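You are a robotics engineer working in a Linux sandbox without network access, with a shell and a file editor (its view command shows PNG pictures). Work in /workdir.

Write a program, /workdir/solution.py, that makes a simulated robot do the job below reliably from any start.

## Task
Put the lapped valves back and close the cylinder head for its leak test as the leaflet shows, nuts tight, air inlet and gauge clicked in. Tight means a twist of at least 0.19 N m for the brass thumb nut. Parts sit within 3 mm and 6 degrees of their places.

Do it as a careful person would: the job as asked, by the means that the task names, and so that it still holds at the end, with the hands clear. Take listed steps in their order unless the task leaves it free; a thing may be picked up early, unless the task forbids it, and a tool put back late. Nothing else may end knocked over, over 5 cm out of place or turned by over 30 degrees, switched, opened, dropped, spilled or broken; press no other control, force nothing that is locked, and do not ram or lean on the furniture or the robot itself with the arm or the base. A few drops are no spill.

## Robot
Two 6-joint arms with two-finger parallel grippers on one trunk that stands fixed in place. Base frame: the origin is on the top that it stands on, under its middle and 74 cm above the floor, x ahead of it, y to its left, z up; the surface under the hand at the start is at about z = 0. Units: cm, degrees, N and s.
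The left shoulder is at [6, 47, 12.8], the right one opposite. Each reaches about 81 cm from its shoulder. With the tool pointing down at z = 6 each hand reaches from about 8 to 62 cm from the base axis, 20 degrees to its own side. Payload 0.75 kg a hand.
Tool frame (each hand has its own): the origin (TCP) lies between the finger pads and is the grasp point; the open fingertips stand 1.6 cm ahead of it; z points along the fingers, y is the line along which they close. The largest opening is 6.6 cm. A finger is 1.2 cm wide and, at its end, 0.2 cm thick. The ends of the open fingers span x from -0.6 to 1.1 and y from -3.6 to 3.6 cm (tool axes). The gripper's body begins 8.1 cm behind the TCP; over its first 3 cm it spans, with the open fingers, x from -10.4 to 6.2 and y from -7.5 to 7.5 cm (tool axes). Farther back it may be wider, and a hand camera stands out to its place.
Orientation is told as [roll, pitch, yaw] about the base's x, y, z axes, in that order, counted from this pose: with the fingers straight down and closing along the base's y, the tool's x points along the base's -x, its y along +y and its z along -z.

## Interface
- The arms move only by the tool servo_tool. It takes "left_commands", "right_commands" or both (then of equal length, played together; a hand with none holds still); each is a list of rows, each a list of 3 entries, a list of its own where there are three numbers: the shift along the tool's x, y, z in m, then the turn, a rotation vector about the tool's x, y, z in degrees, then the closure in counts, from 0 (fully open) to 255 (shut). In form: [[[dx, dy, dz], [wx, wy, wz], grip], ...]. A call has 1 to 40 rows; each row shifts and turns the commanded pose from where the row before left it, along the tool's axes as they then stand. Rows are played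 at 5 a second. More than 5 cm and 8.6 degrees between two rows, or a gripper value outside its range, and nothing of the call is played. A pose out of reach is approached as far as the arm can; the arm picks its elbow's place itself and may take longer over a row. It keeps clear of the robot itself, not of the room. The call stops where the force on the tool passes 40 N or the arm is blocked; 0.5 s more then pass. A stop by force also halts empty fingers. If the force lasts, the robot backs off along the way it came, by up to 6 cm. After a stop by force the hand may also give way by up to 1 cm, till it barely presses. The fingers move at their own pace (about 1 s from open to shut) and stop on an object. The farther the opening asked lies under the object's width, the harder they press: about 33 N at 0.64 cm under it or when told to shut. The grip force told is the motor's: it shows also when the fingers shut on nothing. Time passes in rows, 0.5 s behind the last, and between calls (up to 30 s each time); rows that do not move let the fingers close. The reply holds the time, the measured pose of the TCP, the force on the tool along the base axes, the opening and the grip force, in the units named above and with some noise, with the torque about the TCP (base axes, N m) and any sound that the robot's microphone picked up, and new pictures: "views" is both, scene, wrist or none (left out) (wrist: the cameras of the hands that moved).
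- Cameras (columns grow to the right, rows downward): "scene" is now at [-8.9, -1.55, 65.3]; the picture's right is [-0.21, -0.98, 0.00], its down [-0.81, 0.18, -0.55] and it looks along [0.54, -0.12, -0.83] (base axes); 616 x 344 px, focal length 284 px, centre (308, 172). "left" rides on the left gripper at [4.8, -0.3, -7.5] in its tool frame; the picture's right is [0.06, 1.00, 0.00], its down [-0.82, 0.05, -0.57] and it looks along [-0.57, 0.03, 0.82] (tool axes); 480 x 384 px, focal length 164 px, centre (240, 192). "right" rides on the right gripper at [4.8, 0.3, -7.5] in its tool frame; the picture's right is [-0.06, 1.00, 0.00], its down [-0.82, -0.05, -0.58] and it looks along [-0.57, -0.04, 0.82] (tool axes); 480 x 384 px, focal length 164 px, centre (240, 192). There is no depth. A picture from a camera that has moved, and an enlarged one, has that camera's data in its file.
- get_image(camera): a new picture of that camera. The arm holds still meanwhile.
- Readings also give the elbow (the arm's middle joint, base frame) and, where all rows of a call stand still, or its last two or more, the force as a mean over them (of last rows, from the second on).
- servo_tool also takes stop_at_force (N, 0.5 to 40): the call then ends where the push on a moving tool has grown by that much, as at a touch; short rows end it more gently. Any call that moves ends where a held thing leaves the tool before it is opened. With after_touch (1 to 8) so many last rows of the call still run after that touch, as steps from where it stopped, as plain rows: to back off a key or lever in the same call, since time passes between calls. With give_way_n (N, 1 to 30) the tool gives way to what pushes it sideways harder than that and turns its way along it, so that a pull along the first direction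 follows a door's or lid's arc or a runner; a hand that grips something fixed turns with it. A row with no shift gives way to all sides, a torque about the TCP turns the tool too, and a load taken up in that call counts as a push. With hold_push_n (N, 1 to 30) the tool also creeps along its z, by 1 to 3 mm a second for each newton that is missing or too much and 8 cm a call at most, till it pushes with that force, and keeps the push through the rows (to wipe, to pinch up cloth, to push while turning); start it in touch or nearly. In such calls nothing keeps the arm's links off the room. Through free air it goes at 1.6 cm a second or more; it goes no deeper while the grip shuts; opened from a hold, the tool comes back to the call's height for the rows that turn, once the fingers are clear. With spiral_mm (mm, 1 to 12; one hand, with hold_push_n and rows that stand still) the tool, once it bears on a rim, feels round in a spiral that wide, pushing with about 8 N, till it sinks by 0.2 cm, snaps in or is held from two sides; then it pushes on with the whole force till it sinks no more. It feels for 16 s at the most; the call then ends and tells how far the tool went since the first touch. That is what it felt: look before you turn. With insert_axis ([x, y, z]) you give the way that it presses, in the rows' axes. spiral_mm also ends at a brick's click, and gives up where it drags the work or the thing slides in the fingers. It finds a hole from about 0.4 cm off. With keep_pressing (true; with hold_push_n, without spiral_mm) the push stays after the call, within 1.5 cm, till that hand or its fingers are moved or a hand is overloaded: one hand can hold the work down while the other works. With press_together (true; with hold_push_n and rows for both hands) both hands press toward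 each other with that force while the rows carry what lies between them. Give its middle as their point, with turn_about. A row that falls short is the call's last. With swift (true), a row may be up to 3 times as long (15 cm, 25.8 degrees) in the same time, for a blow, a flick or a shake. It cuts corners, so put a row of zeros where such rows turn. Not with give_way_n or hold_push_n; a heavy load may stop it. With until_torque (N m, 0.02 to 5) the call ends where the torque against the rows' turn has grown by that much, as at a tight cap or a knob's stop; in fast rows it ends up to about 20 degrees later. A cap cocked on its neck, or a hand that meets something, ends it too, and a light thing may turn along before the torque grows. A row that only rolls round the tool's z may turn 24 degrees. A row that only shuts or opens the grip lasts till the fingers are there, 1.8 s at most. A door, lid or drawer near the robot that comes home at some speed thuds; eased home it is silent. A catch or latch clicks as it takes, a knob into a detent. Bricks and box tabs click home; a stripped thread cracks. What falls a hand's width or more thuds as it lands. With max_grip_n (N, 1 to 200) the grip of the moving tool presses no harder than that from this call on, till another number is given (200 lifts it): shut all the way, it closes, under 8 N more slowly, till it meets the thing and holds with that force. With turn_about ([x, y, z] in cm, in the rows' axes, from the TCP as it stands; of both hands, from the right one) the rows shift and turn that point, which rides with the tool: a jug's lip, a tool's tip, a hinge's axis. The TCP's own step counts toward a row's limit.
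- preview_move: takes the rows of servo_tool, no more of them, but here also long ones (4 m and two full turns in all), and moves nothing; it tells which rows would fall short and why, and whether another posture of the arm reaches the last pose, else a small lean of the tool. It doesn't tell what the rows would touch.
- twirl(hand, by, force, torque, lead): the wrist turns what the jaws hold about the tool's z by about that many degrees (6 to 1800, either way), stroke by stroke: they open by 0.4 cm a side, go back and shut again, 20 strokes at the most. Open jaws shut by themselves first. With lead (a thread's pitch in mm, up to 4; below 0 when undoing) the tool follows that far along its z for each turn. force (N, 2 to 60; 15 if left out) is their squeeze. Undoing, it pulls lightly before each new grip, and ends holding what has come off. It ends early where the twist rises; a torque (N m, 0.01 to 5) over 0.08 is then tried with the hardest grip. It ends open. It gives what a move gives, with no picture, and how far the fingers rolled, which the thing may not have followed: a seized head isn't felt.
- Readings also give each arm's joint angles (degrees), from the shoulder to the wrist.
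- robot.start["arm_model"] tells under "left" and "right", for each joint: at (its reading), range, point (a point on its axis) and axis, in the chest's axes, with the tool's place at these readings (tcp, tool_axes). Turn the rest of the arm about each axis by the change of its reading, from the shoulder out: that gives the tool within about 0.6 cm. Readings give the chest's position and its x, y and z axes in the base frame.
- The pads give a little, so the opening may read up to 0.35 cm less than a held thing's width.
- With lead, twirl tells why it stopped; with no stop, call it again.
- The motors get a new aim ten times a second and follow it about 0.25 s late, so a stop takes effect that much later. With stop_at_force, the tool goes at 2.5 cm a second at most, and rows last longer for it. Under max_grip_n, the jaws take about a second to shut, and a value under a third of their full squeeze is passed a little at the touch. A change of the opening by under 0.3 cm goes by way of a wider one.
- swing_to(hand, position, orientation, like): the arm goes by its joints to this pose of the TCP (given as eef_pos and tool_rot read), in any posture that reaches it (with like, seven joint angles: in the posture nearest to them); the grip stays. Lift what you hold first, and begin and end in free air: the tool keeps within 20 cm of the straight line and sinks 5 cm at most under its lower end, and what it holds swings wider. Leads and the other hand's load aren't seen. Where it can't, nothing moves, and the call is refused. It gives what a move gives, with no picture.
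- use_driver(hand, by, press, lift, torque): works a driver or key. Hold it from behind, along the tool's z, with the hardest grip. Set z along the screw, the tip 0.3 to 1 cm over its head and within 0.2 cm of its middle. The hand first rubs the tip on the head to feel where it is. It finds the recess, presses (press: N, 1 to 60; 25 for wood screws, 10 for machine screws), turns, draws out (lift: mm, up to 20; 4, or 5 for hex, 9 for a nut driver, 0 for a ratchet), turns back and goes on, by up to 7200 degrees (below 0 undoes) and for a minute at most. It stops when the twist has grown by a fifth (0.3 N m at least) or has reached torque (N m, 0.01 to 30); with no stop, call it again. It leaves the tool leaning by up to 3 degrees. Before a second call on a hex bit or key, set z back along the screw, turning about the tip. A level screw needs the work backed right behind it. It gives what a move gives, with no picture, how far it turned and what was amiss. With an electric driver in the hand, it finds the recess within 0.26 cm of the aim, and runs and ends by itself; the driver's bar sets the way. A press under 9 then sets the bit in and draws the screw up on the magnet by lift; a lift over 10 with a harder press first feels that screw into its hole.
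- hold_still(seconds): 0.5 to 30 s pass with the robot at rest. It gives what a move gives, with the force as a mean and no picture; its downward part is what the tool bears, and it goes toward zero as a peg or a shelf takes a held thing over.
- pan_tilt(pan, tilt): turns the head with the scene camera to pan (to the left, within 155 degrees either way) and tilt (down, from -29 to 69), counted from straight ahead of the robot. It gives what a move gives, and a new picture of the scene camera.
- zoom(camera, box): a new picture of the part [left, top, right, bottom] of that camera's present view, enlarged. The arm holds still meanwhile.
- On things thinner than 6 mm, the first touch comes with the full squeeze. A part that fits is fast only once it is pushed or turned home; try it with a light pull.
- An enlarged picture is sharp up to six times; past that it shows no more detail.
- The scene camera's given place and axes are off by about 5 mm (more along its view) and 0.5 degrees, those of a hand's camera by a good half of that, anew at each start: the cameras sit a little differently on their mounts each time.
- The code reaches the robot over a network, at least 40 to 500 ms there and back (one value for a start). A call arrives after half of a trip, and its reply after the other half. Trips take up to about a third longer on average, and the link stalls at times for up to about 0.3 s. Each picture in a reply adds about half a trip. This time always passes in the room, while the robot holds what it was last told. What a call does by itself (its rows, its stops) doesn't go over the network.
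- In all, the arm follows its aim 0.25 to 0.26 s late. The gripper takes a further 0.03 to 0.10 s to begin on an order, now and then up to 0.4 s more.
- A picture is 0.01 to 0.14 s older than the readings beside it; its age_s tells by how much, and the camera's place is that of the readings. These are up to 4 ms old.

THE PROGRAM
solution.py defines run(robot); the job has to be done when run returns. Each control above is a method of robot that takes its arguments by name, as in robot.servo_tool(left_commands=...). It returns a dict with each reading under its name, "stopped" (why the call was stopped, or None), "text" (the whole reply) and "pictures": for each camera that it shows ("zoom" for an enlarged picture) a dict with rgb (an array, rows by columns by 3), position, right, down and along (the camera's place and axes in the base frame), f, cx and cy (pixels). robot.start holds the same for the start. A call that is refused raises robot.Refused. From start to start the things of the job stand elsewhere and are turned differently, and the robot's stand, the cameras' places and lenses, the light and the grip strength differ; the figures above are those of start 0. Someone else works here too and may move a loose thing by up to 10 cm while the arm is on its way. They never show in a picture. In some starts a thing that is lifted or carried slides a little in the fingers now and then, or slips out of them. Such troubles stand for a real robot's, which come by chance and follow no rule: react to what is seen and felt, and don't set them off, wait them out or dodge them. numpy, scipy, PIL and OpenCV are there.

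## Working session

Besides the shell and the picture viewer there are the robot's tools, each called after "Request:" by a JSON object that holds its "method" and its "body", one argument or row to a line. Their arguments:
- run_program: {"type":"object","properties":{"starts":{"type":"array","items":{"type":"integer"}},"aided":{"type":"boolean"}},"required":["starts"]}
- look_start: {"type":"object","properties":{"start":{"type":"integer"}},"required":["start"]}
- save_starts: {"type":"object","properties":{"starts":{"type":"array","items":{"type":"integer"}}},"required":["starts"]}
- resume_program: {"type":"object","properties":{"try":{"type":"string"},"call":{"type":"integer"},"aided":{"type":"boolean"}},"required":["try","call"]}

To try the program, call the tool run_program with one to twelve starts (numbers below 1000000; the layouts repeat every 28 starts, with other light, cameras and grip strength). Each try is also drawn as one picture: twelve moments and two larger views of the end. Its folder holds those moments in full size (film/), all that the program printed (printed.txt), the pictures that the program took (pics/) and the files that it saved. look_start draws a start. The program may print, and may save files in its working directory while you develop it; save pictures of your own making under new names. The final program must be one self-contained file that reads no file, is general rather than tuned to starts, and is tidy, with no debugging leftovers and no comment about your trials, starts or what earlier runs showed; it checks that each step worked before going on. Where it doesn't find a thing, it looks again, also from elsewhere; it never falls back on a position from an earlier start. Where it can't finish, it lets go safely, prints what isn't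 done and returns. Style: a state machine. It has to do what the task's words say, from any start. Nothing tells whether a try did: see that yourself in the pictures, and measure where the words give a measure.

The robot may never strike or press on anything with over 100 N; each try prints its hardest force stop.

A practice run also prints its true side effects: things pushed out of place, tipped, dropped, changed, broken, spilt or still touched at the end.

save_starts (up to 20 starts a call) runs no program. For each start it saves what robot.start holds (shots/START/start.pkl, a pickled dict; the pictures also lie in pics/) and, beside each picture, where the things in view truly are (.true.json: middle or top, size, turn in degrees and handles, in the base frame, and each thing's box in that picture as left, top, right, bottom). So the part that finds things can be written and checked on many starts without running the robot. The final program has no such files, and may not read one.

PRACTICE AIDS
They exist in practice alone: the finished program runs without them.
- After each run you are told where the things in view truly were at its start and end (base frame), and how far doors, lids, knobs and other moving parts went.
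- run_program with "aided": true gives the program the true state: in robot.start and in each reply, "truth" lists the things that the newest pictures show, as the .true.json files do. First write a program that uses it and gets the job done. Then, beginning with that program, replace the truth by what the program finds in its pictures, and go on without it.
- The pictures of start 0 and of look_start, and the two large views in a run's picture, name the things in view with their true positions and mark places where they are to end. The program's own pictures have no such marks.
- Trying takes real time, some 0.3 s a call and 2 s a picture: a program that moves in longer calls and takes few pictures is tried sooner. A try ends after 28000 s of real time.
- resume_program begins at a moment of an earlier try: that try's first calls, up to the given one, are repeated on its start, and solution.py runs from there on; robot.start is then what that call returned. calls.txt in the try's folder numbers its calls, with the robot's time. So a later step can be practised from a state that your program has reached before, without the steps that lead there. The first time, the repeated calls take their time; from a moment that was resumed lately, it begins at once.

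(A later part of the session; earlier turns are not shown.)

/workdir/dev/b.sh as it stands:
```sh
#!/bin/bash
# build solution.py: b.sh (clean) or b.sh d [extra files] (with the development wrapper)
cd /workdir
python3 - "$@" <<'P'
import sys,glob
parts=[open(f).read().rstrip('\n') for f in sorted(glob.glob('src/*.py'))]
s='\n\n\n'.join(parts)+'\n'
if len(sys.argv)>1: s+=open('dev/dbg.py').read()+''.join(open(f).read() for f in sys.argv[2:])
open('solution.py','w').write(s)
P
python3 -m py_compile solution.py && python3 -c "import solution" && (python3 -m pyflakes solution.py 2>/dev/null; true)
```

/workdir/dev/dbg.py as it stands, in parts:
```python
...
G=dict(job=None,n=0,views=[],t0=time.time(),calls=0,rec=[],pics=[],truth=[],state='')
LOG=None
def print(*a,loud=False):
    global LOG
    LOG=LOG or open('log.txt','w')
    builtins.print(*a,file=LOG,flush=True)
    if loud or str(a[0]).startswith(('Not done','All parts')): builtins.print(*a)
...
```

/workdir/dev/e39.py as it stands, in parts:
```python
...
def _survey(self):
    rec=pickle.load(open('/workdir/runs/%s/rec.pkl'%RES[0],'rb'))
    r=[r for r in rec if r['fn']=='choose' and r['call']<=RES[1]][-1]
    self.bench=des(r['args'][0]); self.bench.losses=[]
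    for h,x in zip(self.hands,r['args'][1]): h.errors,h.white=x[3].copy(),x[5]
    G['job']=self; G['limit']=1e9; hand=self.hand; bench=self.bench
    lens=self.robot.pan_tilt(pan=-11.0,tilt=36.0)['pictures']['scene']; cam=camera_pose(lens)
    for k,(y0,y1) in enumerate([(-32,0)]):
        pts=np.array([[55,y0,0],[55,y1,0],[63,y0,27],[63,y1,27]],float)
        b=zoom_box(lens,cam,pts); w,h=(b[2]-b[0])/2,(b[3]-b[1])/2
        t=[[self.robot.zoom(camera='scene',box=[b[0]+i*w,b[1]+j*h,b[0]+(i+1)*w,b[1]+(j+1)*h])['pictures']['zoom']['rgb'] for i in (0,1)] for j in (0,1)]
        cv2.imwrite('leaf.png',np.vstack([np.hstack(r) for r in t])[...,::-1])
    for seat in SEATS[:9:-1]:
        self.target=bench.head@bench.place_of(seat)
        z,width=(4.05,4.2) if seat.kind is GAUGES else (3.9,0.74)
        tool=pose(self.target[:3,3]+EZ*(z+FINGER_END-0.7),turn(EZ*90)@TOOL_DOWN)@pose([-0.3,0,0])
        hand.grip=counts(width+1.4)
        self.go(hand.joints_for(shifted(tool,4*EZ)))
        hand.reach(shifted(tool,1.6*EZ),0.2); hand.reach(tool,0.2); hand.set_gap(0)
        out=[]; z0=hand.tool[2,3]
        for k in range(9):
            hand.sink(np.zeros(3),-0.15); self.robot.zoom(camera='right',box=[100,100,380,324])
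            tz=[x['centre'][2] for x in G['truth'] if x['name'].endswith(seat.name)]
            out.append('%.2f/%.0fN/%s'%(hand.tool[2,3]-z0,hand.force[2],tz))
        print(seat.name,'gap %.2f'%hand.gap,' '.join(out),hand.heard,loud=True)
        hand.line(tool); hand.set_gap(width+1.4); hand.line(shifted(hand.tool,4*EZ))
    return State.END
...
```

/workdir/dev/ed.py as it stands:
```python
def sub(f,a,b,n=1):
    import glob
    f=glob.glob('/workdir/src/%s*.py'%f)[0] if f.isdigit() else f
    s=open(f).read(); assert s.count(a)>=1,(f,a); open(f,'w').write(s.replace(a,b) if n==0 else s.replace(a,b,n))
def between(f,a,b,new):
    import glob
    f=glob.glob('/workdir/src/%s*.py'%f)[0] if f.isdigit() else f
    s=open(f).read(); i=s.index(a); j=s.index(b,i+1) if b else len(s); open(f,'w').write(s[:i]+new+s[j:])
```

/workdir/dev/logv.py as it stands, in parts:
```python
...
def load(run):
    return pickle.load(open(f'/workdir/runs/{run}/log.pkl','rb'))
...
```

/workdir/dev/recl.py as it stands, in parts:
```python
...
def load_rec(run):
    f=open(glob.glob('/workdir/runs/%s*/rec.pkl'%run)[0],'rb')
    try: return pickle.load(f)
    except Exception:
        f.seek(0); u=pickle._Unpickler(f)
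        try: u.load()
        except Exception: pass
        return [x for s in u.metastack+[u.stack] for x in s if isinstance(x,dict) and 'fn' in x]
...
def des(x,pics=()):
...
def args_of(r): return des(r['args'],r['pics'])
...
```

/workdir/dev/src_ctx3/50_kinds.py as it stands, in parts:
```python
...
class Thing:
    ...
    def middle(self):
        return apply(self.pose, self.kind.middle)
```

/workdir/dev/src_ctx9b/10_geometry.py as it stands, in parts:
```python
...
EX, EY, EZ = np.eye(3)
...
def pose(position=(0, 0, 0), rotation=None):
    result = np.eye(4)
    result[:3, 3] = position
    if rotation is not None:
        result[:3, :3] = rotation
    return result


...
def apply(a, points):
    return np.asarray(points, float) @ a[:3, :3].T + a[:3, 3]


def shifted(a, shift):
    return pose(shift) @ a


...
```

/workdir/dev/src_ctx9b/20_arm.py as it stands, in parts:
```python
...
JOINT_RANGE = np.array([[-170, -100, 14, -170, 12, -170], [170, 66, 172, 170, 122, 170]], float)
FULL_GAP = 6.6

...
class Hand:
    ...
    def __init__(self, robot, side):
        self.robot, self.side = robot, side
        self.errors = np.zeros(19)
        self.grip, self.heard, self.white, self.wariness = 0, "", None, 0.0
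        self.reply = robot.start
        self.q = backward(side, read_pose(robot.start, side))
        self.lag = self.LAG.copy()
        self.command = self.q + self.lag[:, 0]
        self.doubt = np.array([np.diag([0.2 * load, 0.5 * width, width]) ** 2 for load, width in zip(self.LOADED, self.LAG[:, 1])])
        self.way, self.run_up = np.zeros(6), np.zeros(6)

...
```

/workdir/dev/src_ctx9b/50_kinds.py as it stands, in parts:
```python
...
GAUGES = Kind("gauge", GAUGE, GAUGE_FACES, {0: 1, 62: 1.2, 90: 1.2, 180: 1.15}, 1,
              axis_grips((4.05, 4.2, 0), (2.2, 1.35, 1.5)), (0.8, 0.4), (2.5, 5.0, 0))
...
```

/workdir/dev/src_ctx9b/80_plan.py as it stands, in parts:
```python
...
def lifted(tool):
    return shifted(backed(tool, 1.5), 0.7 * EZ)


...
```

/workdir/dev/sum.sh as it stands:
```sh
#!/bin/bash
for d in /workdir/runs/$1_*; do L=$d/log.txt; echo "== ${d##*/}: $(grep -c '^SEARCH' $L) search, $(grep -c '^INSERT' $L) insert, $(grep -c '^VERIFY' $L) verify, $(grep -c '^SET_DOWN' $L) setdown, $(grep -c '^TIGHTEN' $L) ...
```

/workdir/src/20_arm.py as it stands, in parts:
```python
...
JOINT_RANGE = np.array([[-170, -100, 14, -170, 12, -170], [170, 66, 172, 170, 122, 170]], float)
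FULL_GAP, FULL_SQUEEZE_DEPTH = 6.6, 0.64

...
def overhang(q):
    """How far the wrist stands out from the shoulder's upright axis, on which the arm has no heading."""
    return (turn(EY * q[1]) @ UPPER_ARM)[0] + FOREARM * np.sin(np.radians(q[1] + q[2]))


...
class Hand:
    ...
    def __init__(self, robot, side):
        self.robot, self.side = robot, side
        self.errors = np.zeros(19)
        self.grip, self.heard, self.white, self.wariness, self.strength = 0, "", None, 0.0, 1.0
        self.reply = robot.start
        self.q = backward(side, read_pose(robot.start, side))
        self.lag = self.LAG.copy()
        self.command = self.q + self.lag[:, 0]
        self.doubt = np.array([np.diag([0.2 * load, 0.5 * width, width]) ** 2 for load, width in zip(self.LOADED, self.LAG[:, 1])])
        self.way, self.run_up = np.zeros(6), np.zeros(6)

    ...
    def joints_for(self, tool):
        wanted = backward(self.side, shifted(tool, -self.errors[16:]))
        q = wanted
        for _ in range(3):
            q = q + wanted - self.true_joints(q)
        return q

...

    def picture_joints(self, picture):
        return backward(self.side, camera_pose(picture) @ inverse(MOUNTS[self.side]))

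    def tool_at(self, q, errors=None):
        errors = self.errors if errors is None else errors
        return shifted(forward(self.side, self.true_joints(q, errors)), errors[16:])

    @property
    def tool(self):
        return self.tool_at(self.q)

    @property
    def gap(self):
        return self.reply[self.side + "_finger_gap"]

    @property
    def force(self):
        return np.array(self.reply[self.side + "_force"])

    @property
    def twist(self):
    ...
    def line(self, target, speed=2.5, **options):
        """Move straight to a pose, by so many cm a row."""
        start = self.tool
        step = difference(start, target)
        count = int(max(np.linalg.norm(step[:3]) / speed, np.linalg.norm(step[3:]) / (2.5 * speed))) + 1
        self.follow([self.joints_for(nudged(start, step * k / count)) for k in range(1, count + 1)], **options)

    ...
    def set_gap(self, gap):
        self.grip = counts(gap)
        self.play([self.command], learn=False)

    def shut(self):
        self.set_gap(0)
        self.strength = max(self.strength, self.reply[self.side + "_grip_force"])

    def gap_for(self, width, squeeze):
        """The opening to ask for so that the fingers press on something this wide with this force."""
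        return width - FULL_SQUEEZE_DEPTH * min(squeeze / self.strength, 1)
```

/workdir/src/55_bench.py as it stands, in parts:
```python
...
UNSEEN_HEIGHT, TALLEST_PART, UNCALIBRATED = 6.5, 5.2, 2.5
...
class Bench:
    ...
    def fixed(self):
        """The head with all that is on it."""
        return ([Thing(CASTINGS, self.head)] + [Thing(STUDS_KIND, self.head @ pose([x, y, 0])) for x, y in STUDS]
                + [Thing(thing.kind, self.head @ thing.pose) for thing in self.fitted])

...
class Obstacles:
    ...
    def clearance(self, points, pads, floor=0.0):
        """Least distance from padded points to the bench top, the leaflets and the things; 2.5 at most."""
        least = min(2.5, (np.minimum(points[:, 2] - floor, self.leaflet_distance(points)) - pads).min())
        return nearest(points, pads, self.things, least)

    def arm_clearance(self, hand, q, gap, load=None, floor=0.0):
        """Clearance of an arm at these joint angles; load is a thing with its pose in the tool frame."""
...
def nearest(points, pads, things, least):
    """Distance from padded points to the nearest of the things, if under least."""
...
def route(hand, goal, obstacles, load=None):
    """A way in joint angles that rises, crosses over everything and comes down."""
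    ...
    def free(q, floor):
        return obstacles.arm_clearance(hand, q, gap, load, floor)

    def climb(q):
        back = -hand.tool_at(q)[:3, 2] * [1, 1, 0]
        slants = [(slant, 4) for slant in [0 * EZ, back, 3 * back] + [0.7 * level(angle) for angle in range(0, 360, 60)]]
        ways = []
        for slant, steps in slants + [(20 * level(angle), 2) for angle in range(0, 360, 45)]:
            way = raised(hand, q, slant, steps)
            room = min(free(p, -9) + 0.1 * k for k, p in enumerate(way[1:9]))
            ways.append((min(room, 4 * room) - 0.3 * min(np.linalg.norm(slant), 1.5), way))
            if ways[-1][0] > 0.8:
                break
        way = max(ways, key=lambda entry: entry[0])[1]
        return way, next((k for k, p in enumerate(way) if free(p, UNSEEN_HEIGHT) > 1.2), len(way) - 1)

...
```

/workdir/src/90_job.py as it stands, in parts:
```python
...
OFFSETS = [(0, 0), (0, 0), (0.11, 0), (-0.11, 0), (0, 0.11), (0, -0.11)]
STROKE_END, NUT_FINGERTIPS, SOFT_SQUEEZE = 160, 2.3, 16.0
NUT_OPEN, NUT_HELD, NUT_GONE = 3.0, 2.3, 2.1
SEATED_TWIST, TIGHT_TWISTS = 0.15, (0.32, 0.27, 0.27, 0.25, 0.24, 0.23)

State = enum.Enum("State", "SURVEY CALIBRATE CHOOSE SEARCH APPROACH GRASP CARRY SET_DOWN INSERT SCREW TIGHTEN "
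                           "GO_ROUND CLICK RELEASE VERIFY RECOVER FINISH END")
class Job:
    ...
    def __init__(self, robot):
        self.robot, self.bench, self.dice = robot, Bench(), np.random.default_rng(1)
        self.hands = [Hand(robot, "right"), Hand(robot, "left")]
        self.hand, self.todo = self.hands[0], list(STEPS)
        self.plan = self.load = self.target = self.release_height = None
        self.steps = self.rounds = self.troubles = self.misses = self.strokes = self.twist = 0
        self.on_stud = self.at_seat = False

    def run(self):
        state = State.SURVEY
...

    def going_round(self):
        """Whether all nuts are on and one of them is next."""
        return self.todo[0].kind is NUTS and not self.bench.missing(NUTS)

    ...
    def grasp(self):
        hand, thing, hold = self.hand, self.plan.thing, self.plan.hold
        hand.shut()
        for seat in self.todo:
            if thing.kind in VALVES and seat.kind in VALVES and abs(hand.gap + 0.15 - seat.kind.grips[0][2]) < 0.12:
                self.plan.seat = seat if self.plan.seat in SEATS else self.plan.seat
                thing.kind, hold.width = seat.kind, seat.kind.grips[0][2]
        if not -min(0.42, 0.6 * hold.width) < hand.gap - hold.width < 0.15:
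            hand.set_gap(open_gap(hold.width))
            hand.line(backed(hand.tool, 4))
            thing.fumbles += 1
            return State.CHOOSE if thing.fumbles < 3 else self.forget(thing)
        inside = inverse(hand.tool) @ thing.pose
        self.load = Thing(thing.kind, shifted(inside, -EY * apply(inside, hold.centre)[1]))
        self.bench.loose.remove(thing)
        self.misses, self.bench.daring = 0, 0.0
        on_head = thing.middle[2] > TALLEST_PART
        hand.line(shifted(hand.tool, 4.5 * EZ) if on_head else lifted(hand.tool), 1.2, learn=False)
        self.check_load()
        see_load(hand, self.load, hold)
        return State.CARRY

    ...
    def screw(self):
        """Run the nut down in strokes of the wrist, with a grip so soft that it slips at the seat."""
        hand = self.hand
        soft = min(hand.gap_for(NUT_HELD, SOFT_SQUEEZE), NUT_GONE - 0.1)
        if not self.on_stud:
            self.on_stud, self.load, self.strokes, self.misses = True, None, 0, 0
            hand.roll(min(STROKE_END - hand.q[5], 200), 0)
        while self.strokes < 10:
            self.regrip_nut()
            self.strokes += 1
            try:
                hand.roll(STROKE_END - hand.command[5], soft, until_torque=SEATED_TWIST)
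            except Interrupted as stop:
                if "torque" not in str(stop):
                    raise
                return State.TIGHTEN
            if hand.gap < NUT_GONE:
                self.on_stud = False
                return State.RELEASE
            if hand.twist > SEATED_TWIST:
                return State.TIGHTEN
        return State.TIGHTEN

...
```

```bash
cd /workdir/dev; python3 - <<'E'
from ed import *
sub('90','''STROKE_END, NUT_FINGERTIPS, SOFT_SQUEEZE = 160, 2.3, 16.0
NUT_OPEN, NUT_HELD, NUT_GONE = 3.0, 2.3, 2.1
''','''STROKE_END, NUT_FINGERTIPS, SOFT_SQUEEZE = 160, 2.3, 19.0
NUT_OPEN, NUT_SOFT, NUT_GONE = 3.0, 2.0, 2.1
''')
sub('90','''        soft = min(hand.gap_for(NUT_HELD, SOFT_SQUEEZE), NUT_GONE - 0.1)
''','')
sub('90','hand.command[5], soft, until','hand.command[5], self.soft_gap, until')
sub('90','''            if hand.twist > SEATED_TWIST:
                return State.TIGHTEN
''','''            self.soft_gap = np.clip(self.soft_gap + 0.015 * (hand.squeeze - SOFT_SQUEEZE), NUT_SOFT - 0.4, NUT_SOFT)
            if hand.twist > SEATED_TWIST:
                return State.TIGHTEN
''')
sub('90','''        self.on_stud = self.at_seat = False
''','''        self.on_stud = self.at_seat = False
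        self.soft_gap = NUT_SOFT
''')
sub('90','hand.shut()','hand.set_gap(0)')
between('20','''

    def shut(self):''',None,'\n')
sub('20','FULL_GAP, FULL_SQUEEZE_DEPTH = 6.6, 0.64','FULL_GAP = 6.6')
sub('20','''self.wariness, self.strength = 0, "", None, 0.0, 1.0''','''self.wariness = 0, "", None, 0.0''')
sub('20','''    @property
    def force(self):''','''    @property
    def squeeze(self):
        return self.reply[self.side + "_grip_force"]

    @property
    def force(self):''')
sub('90','''        on_head = thing.middle[2] > TALLEST_PART
        hand.line(shifted(hand.tool, 4.5 * EZ) if on_head else lifted(hand.tool), 1.2, learn=False)
''','''        hand.line(self.first_lift(thing), 1.2, learn=False)
''')
sub('90','''    def going_round(self):''','''    def first_lift(self, thing):
        """Where to lift what was just grasped: off the studs if it is on the head, only a little under an overhang."""
        hand, obstacles = self.hand, self.bench.obstacles()
        if thing.middle[2] > TALLEST_PART:
            return shifted(hand.tool, 4.5 * EZ)
        return max(lifted(hand.tool), shifted(hand.tool, 0.8 * EZ),
                   key=lambda tool: min(obstacles.clearance(apply(tool @ self.load.pose, thing.kind.skin), np.zeros(1), -9), 0.7))

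    def going_round(self):''')
E
tail -5 ../src/20_arm.py; grep -n "\.force" ../src/*.py; cat recl.py
```

```text
        self.inch(np.eye(6)[1] * -depth / self.slopes(point)[2, 1], learn=False)

    def set_gap(self, gap):
        self.grip = counts(gap)
        self.play([self.command], learn=False)
# loader for rec.pkl of runs >= 030
from lib import *
import pickle
KN={k.name:k for k in PARTS+BOARDS+[DECKS,CASTINGS]}
def load_rec(run):
    f=open(glob.glob('/workdir/runs/%s*/rec.pkl'%run)[0],'rb')
    try: return pickle.load(f)
    except Exception:
        f.seek(0); u=pickle._Unpickler(f)
        try: u.load()
        except Exception: pass
        return [x for s in u.metastack+[u.stack] for x in s if isinstance(x,dict) and 'fn' in x]
START=pickle.load(open('/workdir/shots/0/start.pkl','rb'))
class Replay:
    start=START
    def __init__(s,pics): s.pics=list(pics)
    def zoom(s,**k):
        p=dict(s.pics.pop(0)); p['rgb']=cv2.imdecode(p['rgb'],-1); return {'pictures':{'zoom':p}}
def des(x,pics=()):
    if isinstance(x,list): return [des(v,pics) for v in x]
    if not isinstance(x,tuple): return x
    t=x[0]
    if t=='T': return Thing(KN[x[1]],x[2].copy(),x[3],x[4])
    if t=='K': return KN[x[1]]
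    if t=='B':
        b=Bench(); vars(b).update({k:des(v) for k,v in x[1].items()}); b.mistakes=[m for m in b.mistakes if isinstance(m,Thing)]; return b
    if t=='H':
        h=Hand(Replay(pics),x[1]); h.q,h.errors,h.white=x[2].copy(),x[3].copy(),x[5]; h.reply=dict(START); h.reply[x[1]+'_finger_gap']=x[4]; return h
    if t=='O':
        o=Hold.__new__(Hold); vars(o).update(x[1]); return o
    if t=='V':
        return View(dict(rgb=cv2.imdecode(x[1],-1),f=x[3],cx=x[4][0]+.5,cy=x[4][1]+.5),x[5],cv2.imdecode(x[2],-1))
    if t=='U': return tuple(des(v) for v in x[1])
def args_of(r): return des(r['args'],r['pics'])
def runs(*pre): return sorted(os.path.basename(os.path.dirname(f)) for p in pre for f in glob.glob('/workdir/runs/%s*/rec.pkl'%p))
import os
```

```bash
cd /workdir/dev; python3 - <<'E'
from ed import *
sub('20','''    @property
    def force(self):
        return np.array(self.reply[self.side + "_force"])

''','')
sub('/workdir/dev/dbg.py','LOG=None\n','LOG=None\nHand.force=property(lambda s:np.array(s.reply[s.side+"_force"]))\n')
E
cd ..; dev/b.sh d; cd dev; cat > u3.py <<'E'
from recl import *
for run,n in (('045_start234',75),('046_start262',73)):
    rec=load_rec(run)
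    r=[r for r in rec if r['fn']=='see_load' and r['n']==n][0]
    hand,load,hold=args_of(r); 
    c=[x for x in rec if x['fn']=='choose' and x['n']<=n][-1]
    bench=des(c['args'])[0]; bench.loose=[t for t in bench.loose if t.kind is not GAUGES]
    ob=bench.obstacles(); print('head',bench.head[:3,3],'tool',hand.tool[:3,3],hand.tool[:3,2],'load',apply(hand.tool,load.middle))
    goal=hand.joints_for(pose(bench.head[:3,3]+[0,1.7,9],hand.tool[:3,:3]))
    t0=shifted(hand.tool@pose([0,0,1.5]),-0.7*EZ)
    for tool in (lifted(t0),shifted(t0,0.8*EZ)):
        hand.q=hand.joints_for(tool)
        print('first',ob.clearance(apply(tool@load.pose,load.kind.skin),np.zeros(1),-9))
        way=[hand.q]+route(hand,goal,ob,load)
        print(np.array([hand.tool_at(q)[:3,3]-tool[:3,3] for q in way[1:5]]).ravel())
        print(np.array([ob.arm_clearance(hand,p,hand.gap,load,-9) for a,b in zip(way[:6],way[1:7]) for p in np.linspace(a,b,4)[:3]]))
E
python3 u3.py
```

```text
head [ 28.46 -15.39  10.2 ] tool [ 37.64 -13.17   7.09] [-0.36 -0.1  -0.93] load [ 37.41 -13.23   4.38]Traceback (most recent call last):
  File "/workdir/dev/u3.py", line 13, in <module>
    print('first',ob.clearance(apply(tool@load.pose,load.kind.skin),np.zeros(1),-9))
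                  ~~~~~~~~~~~~^^^^^^^^^^^^^^^^^^^^^^^^^^^^^^^^^^^^^^^^^^^^^^^^^^^^^
  File "/workdir/src/55_bench.py", line 128, in clearance
    return nearest(points, pads, self.things, least)
  File "/workdir/src/55_bench.py", line 147, in nearest
    least = min(least, (thing.distance(points[near]) - pads[near]).min()) if near.any() else least
                                                       ~~~~^^^^^^
IndexError: boolean index did not match indexed array along axis 0; size of axis is 1 but size of corresponding boolean axis is 222
```

```bash
cd /workdir/dev; python3 - <<'E'
from ed import *
sub('90','''key=lambda tool: min(obstacles.clearance(apply(tool @ self.load.pose, thing.kind.skin), np.zeros(1), -9), 0.7))''','''key=lambda tool: min(obstacles.arm_clearance(hand, hand.joints_for(tool), hand.gap, self.load, -9), 0.7))''')
sub('u3.py',"ob.clearance(apply(tool@load.pose,load.kind.skin),np.zeros(1),-9)","ob.arm_clearance(hand,hand.q,hand.gap,load,-9)")
E
cd ..; dev/b.sh d; cd dev; python3 u3.py
```

```text
head [ 28.46 -15.39  10.2 ] tool [ 37.64 -13.17   7.09] [-0.36 -0.1  -0.93] load [ 37.41 -13.23   4.38]
first 0.22764214436241764
[1.41 1.41 0.1  2.82 2.82 0.2  2.82 2.82 2.2  2.82 2.82 4.2 ]
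[0.23 0.19 0.15 0.14 0.09 0.44 0.84 0.78 0.78 0.79 0.84 0.88 1.25 1.82 1.85 1.96 2.05 2.31]
first 0.30608616761915997
[2.  0.  0.1 4.  0.  0.2 4.  0.  2.2 4.  0.  4.2]
[0.31 0.86 0.86 0.84 1.01 1.43 1.73 1.22 0.92 0.9  0.91 0.93 0.92 0.98 1.35 1.89 2.39 2.5 ]
head [ 28.41 -14.58  10.2 ] tool [ 37.52 -12.4    7.32] [-0.37 -0.1  -0.92] load [ 37.33 -12.46   4.59]
first 0.009059621602323542
[0.69 0.19 1.87 1.37 0.38 3.74 2.06 0.58 5.61 2.74 0.77 7.47]
[ 0.01 -0.59 -0.52 -0.13 -0.54  0.08  0.25  0.48  0.71  1.1   1.41  1.76  2.23  2.5   2.5   2.5   2.5   2.5 ]
first 0.2972995219409853
[2.  0.  0.1 4.  0.  0.2 4.  0.  2.2 4.  0.  4.2]
[0.3  0.74 0.73 0.71 0.96 1.21 1.53 1.07 0.9  0.89 0.93 0.9  0.89 1.06 1.52 2.08 2.38 2.5 ]
```

```bash
cd /workdir/dev; python3 - <<'E'
from ed import *
between('90','''        hand, obstacles = self.hand, self.bench.obstacles()
        if thing.middle[2] > TALLEST_PART:''','''    def going_round''','''        tool = self.hand.tool
        if thing.middle[2] > TALLEST_PART:
            return shifted(tool, 4.5 * EZ)
        skin = apply(lifted(tool) @ self.load.pose, thing.kind.skin)
        roomy = nearest(skin, np.zeros(len(skin)), self.bench.fixed(), 1.0) > 0.6
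        return lifted(tool) if roomy else shifted(tool, 0.8 * EZ)

''')
sub('90','only a little under an overhang','only a little if it is under the head')
sub('90','off the studs if it is on the head, only a little if it is under the head','right off the studs, but only a little under an overhang')
sub('55','''            room = min(free(p, -9) + 0.1 * k for k, p in enumerate(way[1:9]))
''','''            room = min(free((way[k // 2] + way[(k + 1) // 2]) / 2, -9) + 0.05 * k for k in range(1, 15))
''')
E
cd ..; dev/b.sh d; cd dev; time python3 u3.py; sed -n '/^def route/,$p' ../src/55_bench.py
```

```text
head [ 28.46 -15.39  10.2 ] tool [ 37.64 -13.17   7.09] [-0.36 -0.1  -0.93] load [ 37.41 -13.23   4.38]
first 0.22764214436241764
[2.  0.  0.1 4.  0.  0.2 4.  0.  2.2 4.  0.  4.2]
[0.23 0.19 0.16 0.13 0.28 0.82 1.45 1.45 1.45 1.46 1.47 1.49 1.73 2.18 2.5  2.5  2.5  2.5 ]
first 0.30608616761915997
[2.  0.  0.1 4.  0.  0.2 4.  0.  2.2 4.  0.  4.2]
[0.31 0.86 0.86 0.84 1.01 1.43 1.73 1.22 0.92 0.9  0.91 0.93 0.92 0.98 1.35 1.89 2.39 2.5 ]
head [ 28.41 -14.58  10.2 ] tool [ 37.52 -12.4    7.32] [-0.37 -0.1  -0.92] load [ 37.33 -12.46   4.59]
first 0.009059621602323542
[ 1.41 -1.41  0.1   2.82 -2.82  0.2   2.82 -2.82  2.2   2.82 -2.82  4.2 ]
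[ 0.01 -0.02 -0.1  -0.09  0.19  0.66  1.07  1.03  1.    0.94  0.95  1.08  1.5   1.84  1.92  1.97  2.07  2.37]
first 0.2972995219409853
[2.  0.  0.1 4.  0.  0.2 4.  0.  2.2 4.  0.  4.2]
[0.3  0.74 0.73 0.71 0.96 1.21 1.53 1.07 0.9  0.89 0.93 0.9  0.89 1.06 1.52 2.08 2.38 2.5 ]
def route(hand, goal, obstacles, load=None):
    """A way in joint angles that rises, crosses over everything and comes down."""
    gap = hand.gap if load is not None else FULL_GAP

    def free(q, floor):
        return obstacles.arm_clearance(hand, q, gap, load, floor)

    def climb(q):
        back = -hand.tool_at(q)[:3, 2] * [1, 1, 0]
        slants = [(slant, 4) for slant in [0 * EZ, back, 3 * back] + [0.7 * level(angle) for angle in range(0, 360, 60)]]
        ways = []
        for slant, steps in slants + [(20 * level(angle), 2) for angle in range(0, 360, 45)]:
            way = raised(hand, q, slant, steps)
            room = min(free((way[k // 2] + way[(k + 1) // 2]) / 2, -9) + 0.05 * k for k in range(1, 15))
            ways.append((min(room, 4 * room) - 0.3 * min(np.linalg.norm(slant), 1.5), way))
            if ways[-1][0] > 0.8:
                break
        way = max(ways, key=lambda entry: entry[0])[1]
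        return way, next((k for k, p in enumerate(way) if free(p, UNSEEN_HEIGHT) > 1.2), len(way) - 1)

    (up, first), (down, last) = climb(hand.q), climb(goal)
    for more in (0, 1, 2, 4, 6, 9, 12):
        a, b = min(first + more, len(up) - 1), min(last + more, len(down) - 1)
        if all(free(q, UNSEEN_HEIGHT - 1) > 1.0 for q in between(up[a], down[b], 2.5)):
            return up[1:a + 1] + between(up[a], down[b]) + down[:b][::-1]
    a, b = min(first + 3, len(up) - 1), min(last + 3, len(down) - 1)
    stops = [up[a]] + [np.r_[q[0], -25, 85, 0, 100, q[5]] for q in (hand.q, goal)] + [down[b]]
    return up[1:a + 1] + [q for start, end in zip(stops, stops[1:]) for q in between(start, end)] + down[:b][::-1]
real	0m2.289s
user	0m2.417s
sys	0m0.072s
```

Request:
{"method": "run_program", "body": {
  "starts": [290,318,246,247,248,249,250,251],
  "aided": true
}}

```text
start 290: the program ran to its end; ended at 987 s after 645 calls; force stops 0; side effects: none; picture: runs/047_start290/film.png
truly, at the start (base frame, cm): large lapped valve middle [11.5, 0.2, 0.7], turned 89.0 degrees; small lapped valve middle [30.7, -25.4, 0.6], turned -68.0 degrees; hollow dowel middle [46.5, -8.1, 1.0], turned 127.0 degrees; hollow dowel middle [40.8, -21.9, 1.0], turned -126.0 degrees; red rubber seal middle [42.7, 9.5, 1.4], turned -64.0 degrees; blue test plate middle [44.7, -30.9, 1.4], turned 177.0 degrees; brass thumb nut middle [15.8, -9.9, 1.6], turned 48.0 degrees; brass thumb nut middle [37.4, -39.5, 1.6], turned 73.0 degrees; brass thumb nut middle [46.8, -13.8, 1.6], turned 126.0 degrees; brass thumb nut middle [9.7, -20.6, 1.6], turned 167.0 degrees; yellow air inlet middle [20.6, -36.9, 3.0], turned -137.0 degrees; pressure gauge middle [36.7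, -13.2, 2.5], turned 55.0 degrees; long reflector middle [36.5, 39.4, 1.0], turned -90.0 degrees; nut board middle [26.9, -37.2, 0.9], turned -86.0 degrees; white roller middle [32.3, -48.6, 1.6], turned 180.0 degrees; orange indicator bulb middle [30.5, 27.0, 2.9], turned -90.0 degrees
truly, at the end (base frame, cm): hollow dowel middle [31.6, -11.9, 10.5], turned 32.0 degrees; red rubber seal middle [28.6, -14.1, 10.3], turned -90.0 degrees; blue test plate middle [28.5, -14.1, 11.9], turned -90.0 degrees; brass thumb nut middle [31.6, -17.8, 13.3], turned -109.0 degrees; brass thumb nut middle [25.6, -18.1, 13.3], turned 80.0 degrees; brass thumb nut middle [25.6, -11.7, 13.3], turned 73.0 degrees; brass thumb nut middle [31.6, -11.9, 13.3], turned 101.0 degrees; yellow air inlet middle [28.5, -17.0, 14.4], turned -107.0 degrees; pressure gauge middle [28.5, -13.6, 14.7], turned -65.0 degrees; new blue roller middle [23.3, -57.4, 1.6], turned 180.0 degrees; new blue roller middle [23.3, -53.0, 1.6], turned 180.0 degrees; white roller middle [32.3, -57.4, 1.6], turned 180.0 degrees; spacer ring middle [26.5, -68.0, 0.6], turned -90.0 degrees; white roller middle [32.3, -53.0, 1.6], turned 180.0 degrees; new blue roller middle [23.3, -48.6, 1.6], turned 180.0 degrees; pulley nut middle [33.0, -68.0, 0.7], turned -90.0 degrees
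All parts are fitted.

start 318: the program ran to its end; ended at 948 s after 566 calls; force stops 0; side effects: none; picture: runs/047_start318/film.png
truly, at the start (base frame, cm): large lapped valve middle [11.5, 0.3, 0.7], turned 89.0 degrees; small lapped valve middle [30.7, -25.4, 0.6], turned -68.0 degrees; hollow dowel middle [46.5, -8.1, 1.0], turned 127.0 degrees; hollow dowel middle [40.9, -21.9, 1.0], turned -126.0 degrees; red rubber seal middle [42.7, 9.6, 1.4], turned -64.0 degrees; blue test plate middle [44.7, -30.8, 1.4], turned 177.0 degrees; brass thumb nut middle [15.8, -9.9, 1.6], turned 48.0 degrees; brass thumb nut middle [37.5, -39.5, 1.6], turned 73.0 degrees; brass thumb nut middle [46.8, -13.8, 1.6], turned 126.0 degrees; brass thumb nut middle [9.7, -20.5, 1.6], turned 167.0 degrees; yellow air inlet middle [20.6, -36.9, 3.0], turned -137.0 degrees; pressure gauge middle [36.7, -13.2, 2.5], turned 55.0 degrees; nut board middle [26.9, -37.1, 0.9], turned -86.0 degrees; white roller middle [32.3, -48.6, 1.6], turned -180.0 degrees; long reflector middle [36.5, 39.4, 1.0], turned -90.0 degrees; worn brown roller middle [41.3, -48.6, 1.6], turned -180.0 degrees
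truly, at the end (base frame, cm): hollow dowel middle [31.6, -11.9, 10.5], turned 30.0 degrees; red rubber seal middle [28.5, -14.0, 10.3], turned -90.0 degrees; blue test plate middle [28.6, -13.9, 11.9], turned -90.0 degrees; brass thumb nut middle [31.6, -17.8, 13.3], turned 84.0 degrees; brass thumb nut middle [25.6, -18.1, 13.3], turned 65.0 degrees; brass thumb nut middle [25.6, -11.7, 13.3], turned 57.0 degrees; brass thumb nut middle [31.6, -11.9, 13.3], turned 82.0 degrees; yellow air inlet middle [28.6, -16.8, 14.4], turned -120.0 degrees; pressure gauge middle [28.6, -13.4, 14.7], turned -53.0 degrees; new blue roller middle [23.3, -57.4, 1.6], turned -180.0 degrees; new blue roller middle [23.3, -53.0, 1.6], turned -180.0 degrees; white roller middle [32.3, -57.4, 1.6], turned -180.0 degrees; spacer ring middle [26.5, -68.0, 0.6], turned -90.0 degrees; white roller middle [32.3, -53.0, 1.6], turned -180.0 degrees; new blue roller middle [23.3, -48.6, 1.6], turned -180.0 degrees; pulley nut middle [33.0, -68.0, 0.7], turned -90.0 degrees
All parts are fitted.

start 246: the program ran to its end; ended at 934 s after 613 calls; force stops 0; side effects: none; picture: runs/047_start246/film.png
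truly, at the start (base frame, cm): large lapped valve middle [14.6, -14.6, 0.7], turned -170.0 degrees; small lapped valve middle [28.4, -23.3, 1.4], turned 45.0 degrees; hollow dowel middle [20.7, 15.7, 1.8], turned -1.0 degrees; red rubber seal middle [39.5, 7.6, 1.4], turned -71.0 degrees; blue test plate middle [42.6, -31.3, 1.4], turned 72.0 degrees; brass thumb nut middle [47.0, -12.0, 1.6], turned -115.0 degrees; brass thumb nut middle [4.2, -33.0, 1.6], turned 74.0 degrees; brass thumb nut middle [38.7, -42.8, 1.6], turned -149.0 degrees; brass thumb nut middle [13.6, -24.7, 1.6], turned -57.0 degrees; yellow air inlet middle [37.7, -19.1, 2.2], turned -23.0 degrees; pressure gauge middle [48.0, -19.4, 2.5], turned -179.0 degrees; nut board middle [27.3, -34.6, 0.9], turned -90.0 degrees; long reflector middle [36.5, 39.4, 1.0], turned -90.0 degrees; white roller middle [32.3, -48.6, 1.6], turned 180.0 degrees; worn brown roller middle [41.3, -48.6, 1.6], turned 180.0 degrees; orange indicator bulb middle [30.5, 27.0, 2.9], turned -90.0 degrees
truly, at the end (base frame, cm): hollow dowel middle [31.6, -11.9, 10.5], turned -91.0 degrees; red rubber seal middle [28.6, -14.0, 10.3], turned -90.0 degrees; blue test plate middle [28.5, -14.1, 11.9], turned -90.0 degrees; brass thumb nut middle [25.6, -11.7, 13.3], turned -170.0 degrees; brass thumb nut middle [31.6, -17.8, 13.3], turned -57.0 degrees; brass thumb nut middle [25.6, -18.1, 13.3], turned -128.0 degrees; brass thumb nut middle [31.6, -11.9, 13.3], turned -124.0 degrees; yellow air inlet middle [28.5, -17.0, 14.4], turned 5.0 degrees; pressure gauge middle [28.5, -13.6, 14.7], turned 89.0 degrees; new blue roller middle [23.3, -57.4, 1.6], turned 180.0 degrees; new blue roller middle [23.3, -53.0,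 1.6], turned 180.0 degrees; spacer ring middle [26.5, -68.0, 0.6], turned -90.0 degrees; white roller middle [32.3, -57.4, 1.6], turned 180.0 degrees; white roller middle [32.3, -53.0, 1.6], turned 180.0 degrees; new blue roller middle [23.3, -48.6, 1.6], turned 180.0 degrees; pulley nut middle [33.0, -68.0, 0.7], turned -90.0 degrees
All parts are fitted.

start 247: the program ran to its end; ended at 1110 s after 598 calls; force stops 0; side effects: none; picture: runs/047_start247/film.png
truly, at the start (base frame, cm): large lapped valve middle [33.8, -0.5, 0.7], turned 111.0 degrees; small lapped valve middle [42.9, -7.4, 0.6], turned 174.0 degrees; red rubber seal middle [46.5, 5.4, 1.4], turned -95.0 degrees; blue test plate middle [45.5, -23.1, 1.4], turned -94.0 degrees; brass thumb nut middle [37.2, -25.0, 1.6], turned -140.0 degrees; brass thumb nut middle [14.5, -11.2, 1.6], turned 159.0 degrees; brass thumb nut middle [31.8, -24.8, 1.6], turned -62.0 degrees; brass thumb nut middle [11.4, -26.0, 1.6], turned 171.0 degrees; yellow air inlet middle [11.3, -32.9, 2.2], turned -117.0 degrees; pressure gauge middle [36.5, -11.9, 2.5], turned -116.0 degrees; black lamp surround middle [46.5, 46.0, 0.7], turned -90.0 degrees; long reflector middle [36.5, 39.4, 1.0], turned -90.0 degrees; nut board middle [27.3, -34.6, 0.9], turned -90.0 degrees; tail lamp leaflet middle [63.6, 46.0, 13.3], turned -90.0 degrees; push rivet middle [36.2, 27.0, 1.7], turned -90.0 degrees; orange indicator bulb middle [30.5, 27.0, 2.9], turned -90.0 degrees
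truly, at the end (base frame, cm): red rubber seal middle [28.6, -14.0, 10.3], turned -90.0 degrees; blue test plate middle [28.6, -14.0, 11.9], turned -90.0 degrees; brass thumb nut middle [25.6, -11.7, 13.3], turned 122.0 degrees; brass thumb nut middle [31.6, -11.9, 13.3], turned 154.0 degrees; brass thumb nut middle [31.6, -17.8, 13.3], turned -146.0 degrees; brass thumb nut middle [25.6, -18.1, 13.3], turned 103.0 degrees; yellow air inlet middle [28.5, -16.9, 14.4], turned -177.0 degrees; pressure gauge middle [28.5, -13.5, 14.7], turned 123.0 degrees; new blue roller middle [23.3, -57.4, 1.6], turned 180.0 degrees; new blue roller middle [23.3, -53.0, 1.6], turned 180.0 degrees; white roller middle [32.3, -57.4, 1.6], turned 180.0 degrees; spacer ring middle [26.5, -68.0, 0.6], turned -90.0 degrees; white roller middle [32.3, -53.0, 1.6], turned 180.0 degrees; new blue roller middle [23.3, -48.6, 1.6], turned 180.0 degrees; pulley nut middle [33.0, -68.0, 0.7], turned -90.0 degrees; roller board middle [32.3, -53.0, 0.5], turned -90.0 degrees
All parts are fitted.

start 248: the program ran to its end; ended at 1143 s after 611 calls; force stops 0; side effects: none; picture: runs/047_start248/film.png
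truly, at the start (base frame, cm): large lapped valve middle [16.0, -8.3, 0.7], turned -85.0 degrees; small lapped valve middle [32.5, 17.2, 0.6], turned -172.0 degrees; hollow dowel middle [42.4, -9.5, 1.0], turned 32.0 degrees; red rubber seal middle [44.2, 0.6, 1.4], turned -110.0 degrees; blue test plate middle [46.8, -35.0, 1.4], turned 101.0 degrees; brass thumb nut middle [16.3, -28.0, 1.6], turned 176.0 degrees; brass thumb nut middle [16.6, -13.3, 1.6], turned -41.0 degrees; brass thumb nut middle [27.9, -37.8, 2.4], turned 52.0 degrees; brass thumb nut middle [50.7, -13.6, 1.6], turned 77.0 degrees; yellow air inlet middle [19.4, -19.0, 2.2], turned -174.0 degrees; pressure gauge middle [5.5, -31.9, 2.1], turned 171.0 degrees; long reflector middle [36.5, 39.4, 1.0], turned -90.0 degrees; orange indicator bulb middle [28.6, 29.5, 2.9], turned -91.0 degrees; clear stop bulb middle [23.1, 29.6, 3.1], turned -91.0 degrees; white roller middle [32.3, -48.6, 1.6], turned 180.0 degrees; push rivet middle [34.3, 29.3, 1.7], turned -91.0 degrees
truly, at the end (base frame, cm): small lapped valve middle [27.0, -14.9, 6.0], turned 24.0 degrees; hollow dowel middle [31.6, -11.9, 10.5], turned 89.0 degrees; red rubber seal middle [28.5, -14.0, 10.3], turned -90.0 degrees; blue test plate middle [28.5, -13.9, 11.9], turned -90.0 degrees; brass thumb nut middle [31.6, -11.9, 13.3], turned 106.0 degrees; brass thumb nut middle [31.6, -17.8, 13.3], turned 142.0 degrees; brass thumb nut middle [25.6, -18.1, 13.3], turned 42.0 degrees; brass thumb nut middle [25.6, -11.7, 13.3], turned -84.0 degrees; yellow air inlet middle [28.4, -16.8, 14.4], turned -25.0 degrees; pressure gauge middle [28.4, -13.4, 14.7], turned -161.0 degrees; new blue roller middle [23.3, -57.4, 1.6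], turned 180.0 degrees; new blue roller middle [23.3, -53.0, 1.6], turned 180.0 degrees; white roller middle [32.3, -57.4, 1.6], turned 180.0 degrees; spacer ring middle [26.5, -68.0, 0.6], turned -90.0 degrees; white roller middle [32.3, -53.0, 1.6], turned 180.0 degrees; new blue roller middle [23.3, -48.6, 1.6], turned 180.0 degrees
All parts are fitted.

start 249: the program ran to its end; ended at 951 s after 613 calls; force stops 0; side effects: none; picture: runs/047_start249/film.png
truly, at the start (base frame, cm): large lapped valve middle [15.1, -11.2, 0.7], turned 161.0 degrees; small lapped valve middle [26.5, 5.1, 0.6], turned -174.0 degrees; hollow dowel middle [12.8, 6.7, 1.8], turned 112.0 degrees; red rubber seal middle [41.2, 5.7, 1.4], turned -84.0 degrees; blue test plate middle [44.0, -31.0, 1.4], turned 136.0 degrees; brass thumb nut middle [11.3, -12.0, 1.6], turned -86.0 degrees; brass thumb nut middle [39.9, -14.8, 1.6], turned 52.0 degrees; brass thumb nut middle [16.8, -22.4, 1.6], turned 133.0 degrees; brass thumb nut middle [5.2, -22.8, 1.6], turned -19.0 degrees; yellow air inlet middle [6.5, -34.3, 2.2], turned -163.0 degrees; pressure gauge middle [37.3, -7.0, 2.5], turned 17.0 degrees; white roller middle [32.3, -48.6, 1.6], turned -180.0 degrees; black lamp surround middle [46.5, 46.0, 0.7], turned -90.0 degrees; long reflector middle [36.5, 39.4, 1.0], turned -90.0 degrees; nut board middle [27.3, -34.6, 0.9], turned -90.0 degrees; worn brown roller middle [41.3, -48.6, 1.6], turned -180.0 degrees
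truly, at the end (base frame, cm): red rubber seal middle [28.6, -14.0, 10.3], turned -90.0 degrees; blue test plate middle [28.7, -13.9, 11.9], turned -90.0 degrees; brass thumb nut middle [25.6, -18.1, 13.3], turned -151.0 degrees; brass thumb nut middle [31.6, -17.8, 13.3], turned -72.0 degrees; brass thumb nut middle [25.6, -11.7, 13.3], turned 138.0 degrees; brass thumb nut middle [31.6, -11.9, 13.3], turned -116.0 degrees; yellow air inlet middle [28.6, -16.8, 14.4], turned 123.0 degrees; pressure gauge middle [28.6, -13.4, 14.7], turned 78.0 degrees; new blue roller middle [23.3, -57.4, 1.6], turned -180.0 degrees; new blue roller middle [23.3, -53.0, 1.6], turned -180.0 degrees; white roller middle [32.3, -57.4, 1.6], turned -180.0 degrees; spacer ring middle [26.5, -68.0, 0.6], turned -90.0 degrees; white roller middle [32.3, -53.0, 1.6], turned -180.0 degrees; new blue roller middle [23.3, -48.6, 1.6], turned -180.0 degrees; pulley nut middle [33.0, -68.0, 0.7], turned -90.0 degrees; roller board middle [32.3, -53.0, 0.5], turned -90.0 degrees
All parts are fitted.

start 250: the program ran to its end; ended at 1037 s after 661 calls; force stops 1, the hardest at 42 N; side effects: none; picture: runs/047_start250/film.png
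truly, at the start (base frame, cm): large lapped valve middle [46.8, -3.5, 0.7], turned 119.0 degrees; small lapped valve middle [40.7, -1.4, 0.6], turned -57.0 degrees; hollow dowel middle [23.9, -1.0, 1.0], turned 23.0 degrees; hollow dowel middle [50.8, 15.2, 1.0], turned 32.0 degrees; red rubber seal middle [40.3, 8.0, 1.4], turned -93.0 degrees; blue test plate middle [41.9, -33.5, 1.4], turned 89.0 degrees; brass thumb nut middle [42.8, -13.9, 1.6], turned 66.0 degrees; brass thumb nut middle [10.4, -13.2, 1.6], turned 44.0 degrees; brass thumb nut middle [46.6, -24.1, 1.6], turned 111.0 degrees; brass thumb nut middle [43.8, -8.6, 1.6], turned 18.0 degrees; yellow air inlet middle [51.1, -28.9, 2.2], turned -12.0 degrees; pressure gauge middle [18.7, -8.9, 2.5], turned -105.0 degrees; orange indicator bulb middle [30.5, 22.0, 2.9], turned -90.0 degrees; clear stop bulb middle [25.0, 22.0, 3.1], turned -90.0 degrees; push rivet middle [36.2, 22.0, 1.7], turned -90.0 degrees; orange indicator bulb middle [30.5, 27.0, 2.9], turned -90.0 degrees
truly, at the end (base frame, cm): small lapped valve middle [27.1, -14.9, 6.0], turned -119.0 degrees; hollow dowel middle [25.6, -18.1, 10.5], turned 9.0 degrees; hollow dowel middle [31.6, -11.9, 10.5], turned -60.0 degrees; red rubber seal middle [28.6, -13.9, 10.3], turned -90.0 degrees; blue test plate middle [28.6, -14.0, 11.9], turned -90.0 degrees; brass thumb nut middle [31.6, -17.8, 13.3], turned 43.0 degrees; brass thumb nut middle [31.6, -11.9, 13.3], turned -23.0 degrees; brass thumb nut middle [25.6, -11.7, 13.3], turned 71.0 degrees; brass thumb nut middle [25.6, -18.1, 13.3], turned -7.0 degrees; yellow air inlet middle [28.6, -16.9, 14.4], turned -147.0 degrees; pressure gauge middle [28.6, -13.5, 14.7], turned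 149.0 degrees; new blue roller middle [23.3, -57.4, 1.6], turned 180.0 degrees; new blue roller middle [23.3, -53.0, 1.6], turned 180.0 degrees; white roller middle [32.3, -57.4, 1.6], turned 180.0 degrees; spacer ring middle [26.5, -68.0, 0.6], turned -90.0 degrees; white roller middle [32.3, -53.0, 1.6], turned 180.0 degrees
All parts are fitted.

start 251: the program ran to its end; ended at 920 s after 543 calls; force stops 0; side effects: none; picture: runs/047_start251/film.png
truly, at the start (base frame, cm): large lapped valve middle [42.3, -6.4, 0.7], turned -40.0 degrees; small lapped valve middle [49.3, -19.1, 0.6], turned 57.0 degrees; hollow dowel middle [24.5, 11.6, 1.8], turned 78.0 degrees; red rubber seal middle [38.2, 8.0, 1.4], turned -79.0 degrees; blue test plate middle [40.8, -29.0, 1.4], turned 86.0 degrees; brass thumb nut middle [43.2, -20.2, 1.6], turned -72.0 degrees; brass thumb nut middle [50.2, -43.3, 1.6], turned -30.0 degrees; brass thumb nut middle [7.9, -18.7, 1.6], turned -100.0 degrees; brass thumb nut middle [47.3, -14.3, 1.6], turned -77.0 degrees; yellow air inlet middle [40.9, -38.2, 2.2], turned 18.0 degrees; pressure gauge middle [29.3, -26.8, 2.5], turned -45.0 degrees; valve block middle [26.3, 7.9, 1.6], turned -88.0 degrees; clear stop bulb middle [25.0, 22.0, 3.1], turned -90.0 degrees; orange indicator bulb middle [30.5, 22.0, 2.9], turned -90.0 degrees; seal rest middle [38.1, 7.0, 0.6], turned -79.0 degrees; push rivet middle [36.2, 22.0, 1.7], turned -90.0 degrees
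truly, at the end (base frame, cm): small lapped valve middle [27.1, -14.9, 6.0], turned 60.0 degrees; hollow dowel middle [31.6, -11.9, 10.5], turned -71.0 degrees; red rubber seal middle [28.6, -14.0, 10.3], turned -90.0 degrees; blue test plate middle [28.6, -13.9, 11.9], turned -90.0 degrees; brass thumb nut middle [25.6, -11.7, 13.3], turned -99.0 degrees; brass thumb nut middle [31.6, -17.8, 13.3], turned 159.0 degrees; brass thumb nut middle [25.6, -18.1, 13.3], turned -169.0 degrees; brass thumb nut middle [31.6, -11.9, 13.3], turned -114.0 degrees; yellow air inlet middle [28.6, -16.8, 14.4], turned 33.0 degrees; pressure gauge middle [28.6, -13.4, 14.7], turned 0.0 degrees; new blue roller middle [23.3, -57.4, 1.6], turned -180.0 degrees; new blue roller middle [23.3, -53.0, 1.6], turned -180.0 degrees; white roller middle [32.3, -57.4, 1.6], turned -180.0 degrees; spacer ring middle [26.5, -68.0, 0.6], turned -90.0 degrees; white roller middle [32.3, -53.0, 1.6], turned -180.0 degrees; new blue roller middle [23.3, -48.6, 1.6], turned -180.0 degrees
All parts are fitted.
```

```bash
cd /workdir; dev/sum.sh 047; grep -B14 -A14 -m1 "stopped.*force\|force.*passed\|40 N" runs/047_start250/log.txt | cut -c1-260; cp -r src dev/src_ctx10a
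```

```text
== 047_start246: 2 search, 14 insert, 12 verify, 1 setdown, 12 tighten, FINISH t=927 c=611 real=1269
== 047_start247: 2 search, 12 insert, 12 verify, 1 setdown, 12 tighten, FINISH t=1102 c=596 real=1689
== 047_start248: 5 search, 12 insert, 12 verify, 0 setdown, 12 tighten, FINISH t=1135 c=609 real=1734
== 047_start249: 1 search, 12 insert, 12 verify, 1 setdown, 12 tighten, FINISH t=945 c=611 real=1376
== 047_start250: 2 search, 15 insert, 14 verify, 1 setdown, 12 tighten, FINISH t=1031 c=659 real=1506
insert: stopped in row 1 (right hand): the force on the tool passed its limit at 42 N (the readings are from a
== 047_start251: 2 search, 12 insert, 12 verify, 0 setdown, 12 tighten, FINISH t=913 c=541 real=1282
== 047_start290: 7 search, 14 insert, 12 verify, 0 setdown, 12 tighten, FINISH t=981 c=643 real=1510
== 047_start318: 18 search, 12 insert, 12 verify, 0 setdown, 12 tighten, FINISH t=941 c=564 real=1274
   look2 True [0.10 0.32 -0.02] 0.70  true[0.03 -0.07 -0.06] d9
GRASP t=123 c=63 real=173
   at [0.04 -0.12 -0.06] [-18.00 -19.90 -0.30]
   line off [-0.76 0.08 1.82 -0.44 -1.69 0.11] lag [-0.02 -2.52 1.31 0.01 -0.41 -0.01] [0.12 0.77 0.49 0.16 0.18 0.15]
   held [0.03 0.01 0.03] [0.00 0.34 0.17] 0.85 gap 2.35  true[-0.02 -0.15 0.03] d10
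CARRY t=125 c=66 real=177
   held [-0.02 0.00 0.02] [-0.00 0.55 0.02] 0.73 gap 2.35  true[0.19 0.07 0.01] d11
   site [0.02 0.01 0.03 -0.00 0.12 0.09] 0.76 n154 d12
INSERT t=137 c=70 real=189
   line off [-0.60 -0.14 0.04 -0.20 0.33 0.17] lag [-0.02 -1.73 1.10 -0.01 -0.45 -0.01] [0.12 0.77 0.39 0.16 0.18 0.15]
   line off [-0.59 -0.15 0.05 -0.11 0.12 0.12] lag [-0.02 -1.62 1.15 -0.02 -0.48 -0.01] [0.12 0.77 0.43 0.16 0.18 0.15]
   line off [-0.60 -0.17 0.05 -0.01 0.01 0.10] lag [-0.02 -1.53 1.20 -0.03 -0.50 -0.01] [0.12 0.77 0.46 0.16 0.18 0.16]
   trim [0.11 0.13 5.50] tilt 0.1 F [2.20 -0.70 20.20] 
   sunk [-0.08 0.07 5.62] tilt 2.8 F [2.40 0.40 1.50] 
   text: ["right joints allow a turn about the tool's z of: [120.0, -220.0]", 'stops so far: 1, the hardest at 42 N', 'stopped in row 1 (right hand): the force on the tool passed its limit at 42 N (the readings are from after the stop); the commanded pose is n
insert: stopped in row 1 (right hand): the force on the tool passed its limit at 42 N (the readings are from after the stop); the commanded pose is now the measured one
RECOVER t=142 c=74 real=194
CARRY t=144 c=76 real=196
CARRY t=144 c=76 real=196
   held [0.00 -0.00 -0.03] [0.00 -0.67 0.07] 0.66 gap 2.35  true[-0.04 0.12 -0.01] d13
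SET_DOWN t=152 c=78 real=205
   down -0.1 [0.35 0.09 0.01] tilt 0.4 F [-0.10 -10.30 8.50] 
CHOOSE t=157 c=81 real=208
   plan large valve [9.92 -22.35 0.75] -> large valve right lean 68 z6.7 depth 0.55 cost 1.5
APPROACH t=157 c=81 real=209
   look large valve d [-0.58 -0.03 0.03] z 0.78 tilt 82 merit 0.49 d14
   look2 True [-0.00 0.00 -0.00] 0.58  true[-0.03 0.18 -0.08] d15
GRASP t=164 c=86 real=216
   at [-0.08 0.00 0.04] [1.00 1.70 5.60]
```

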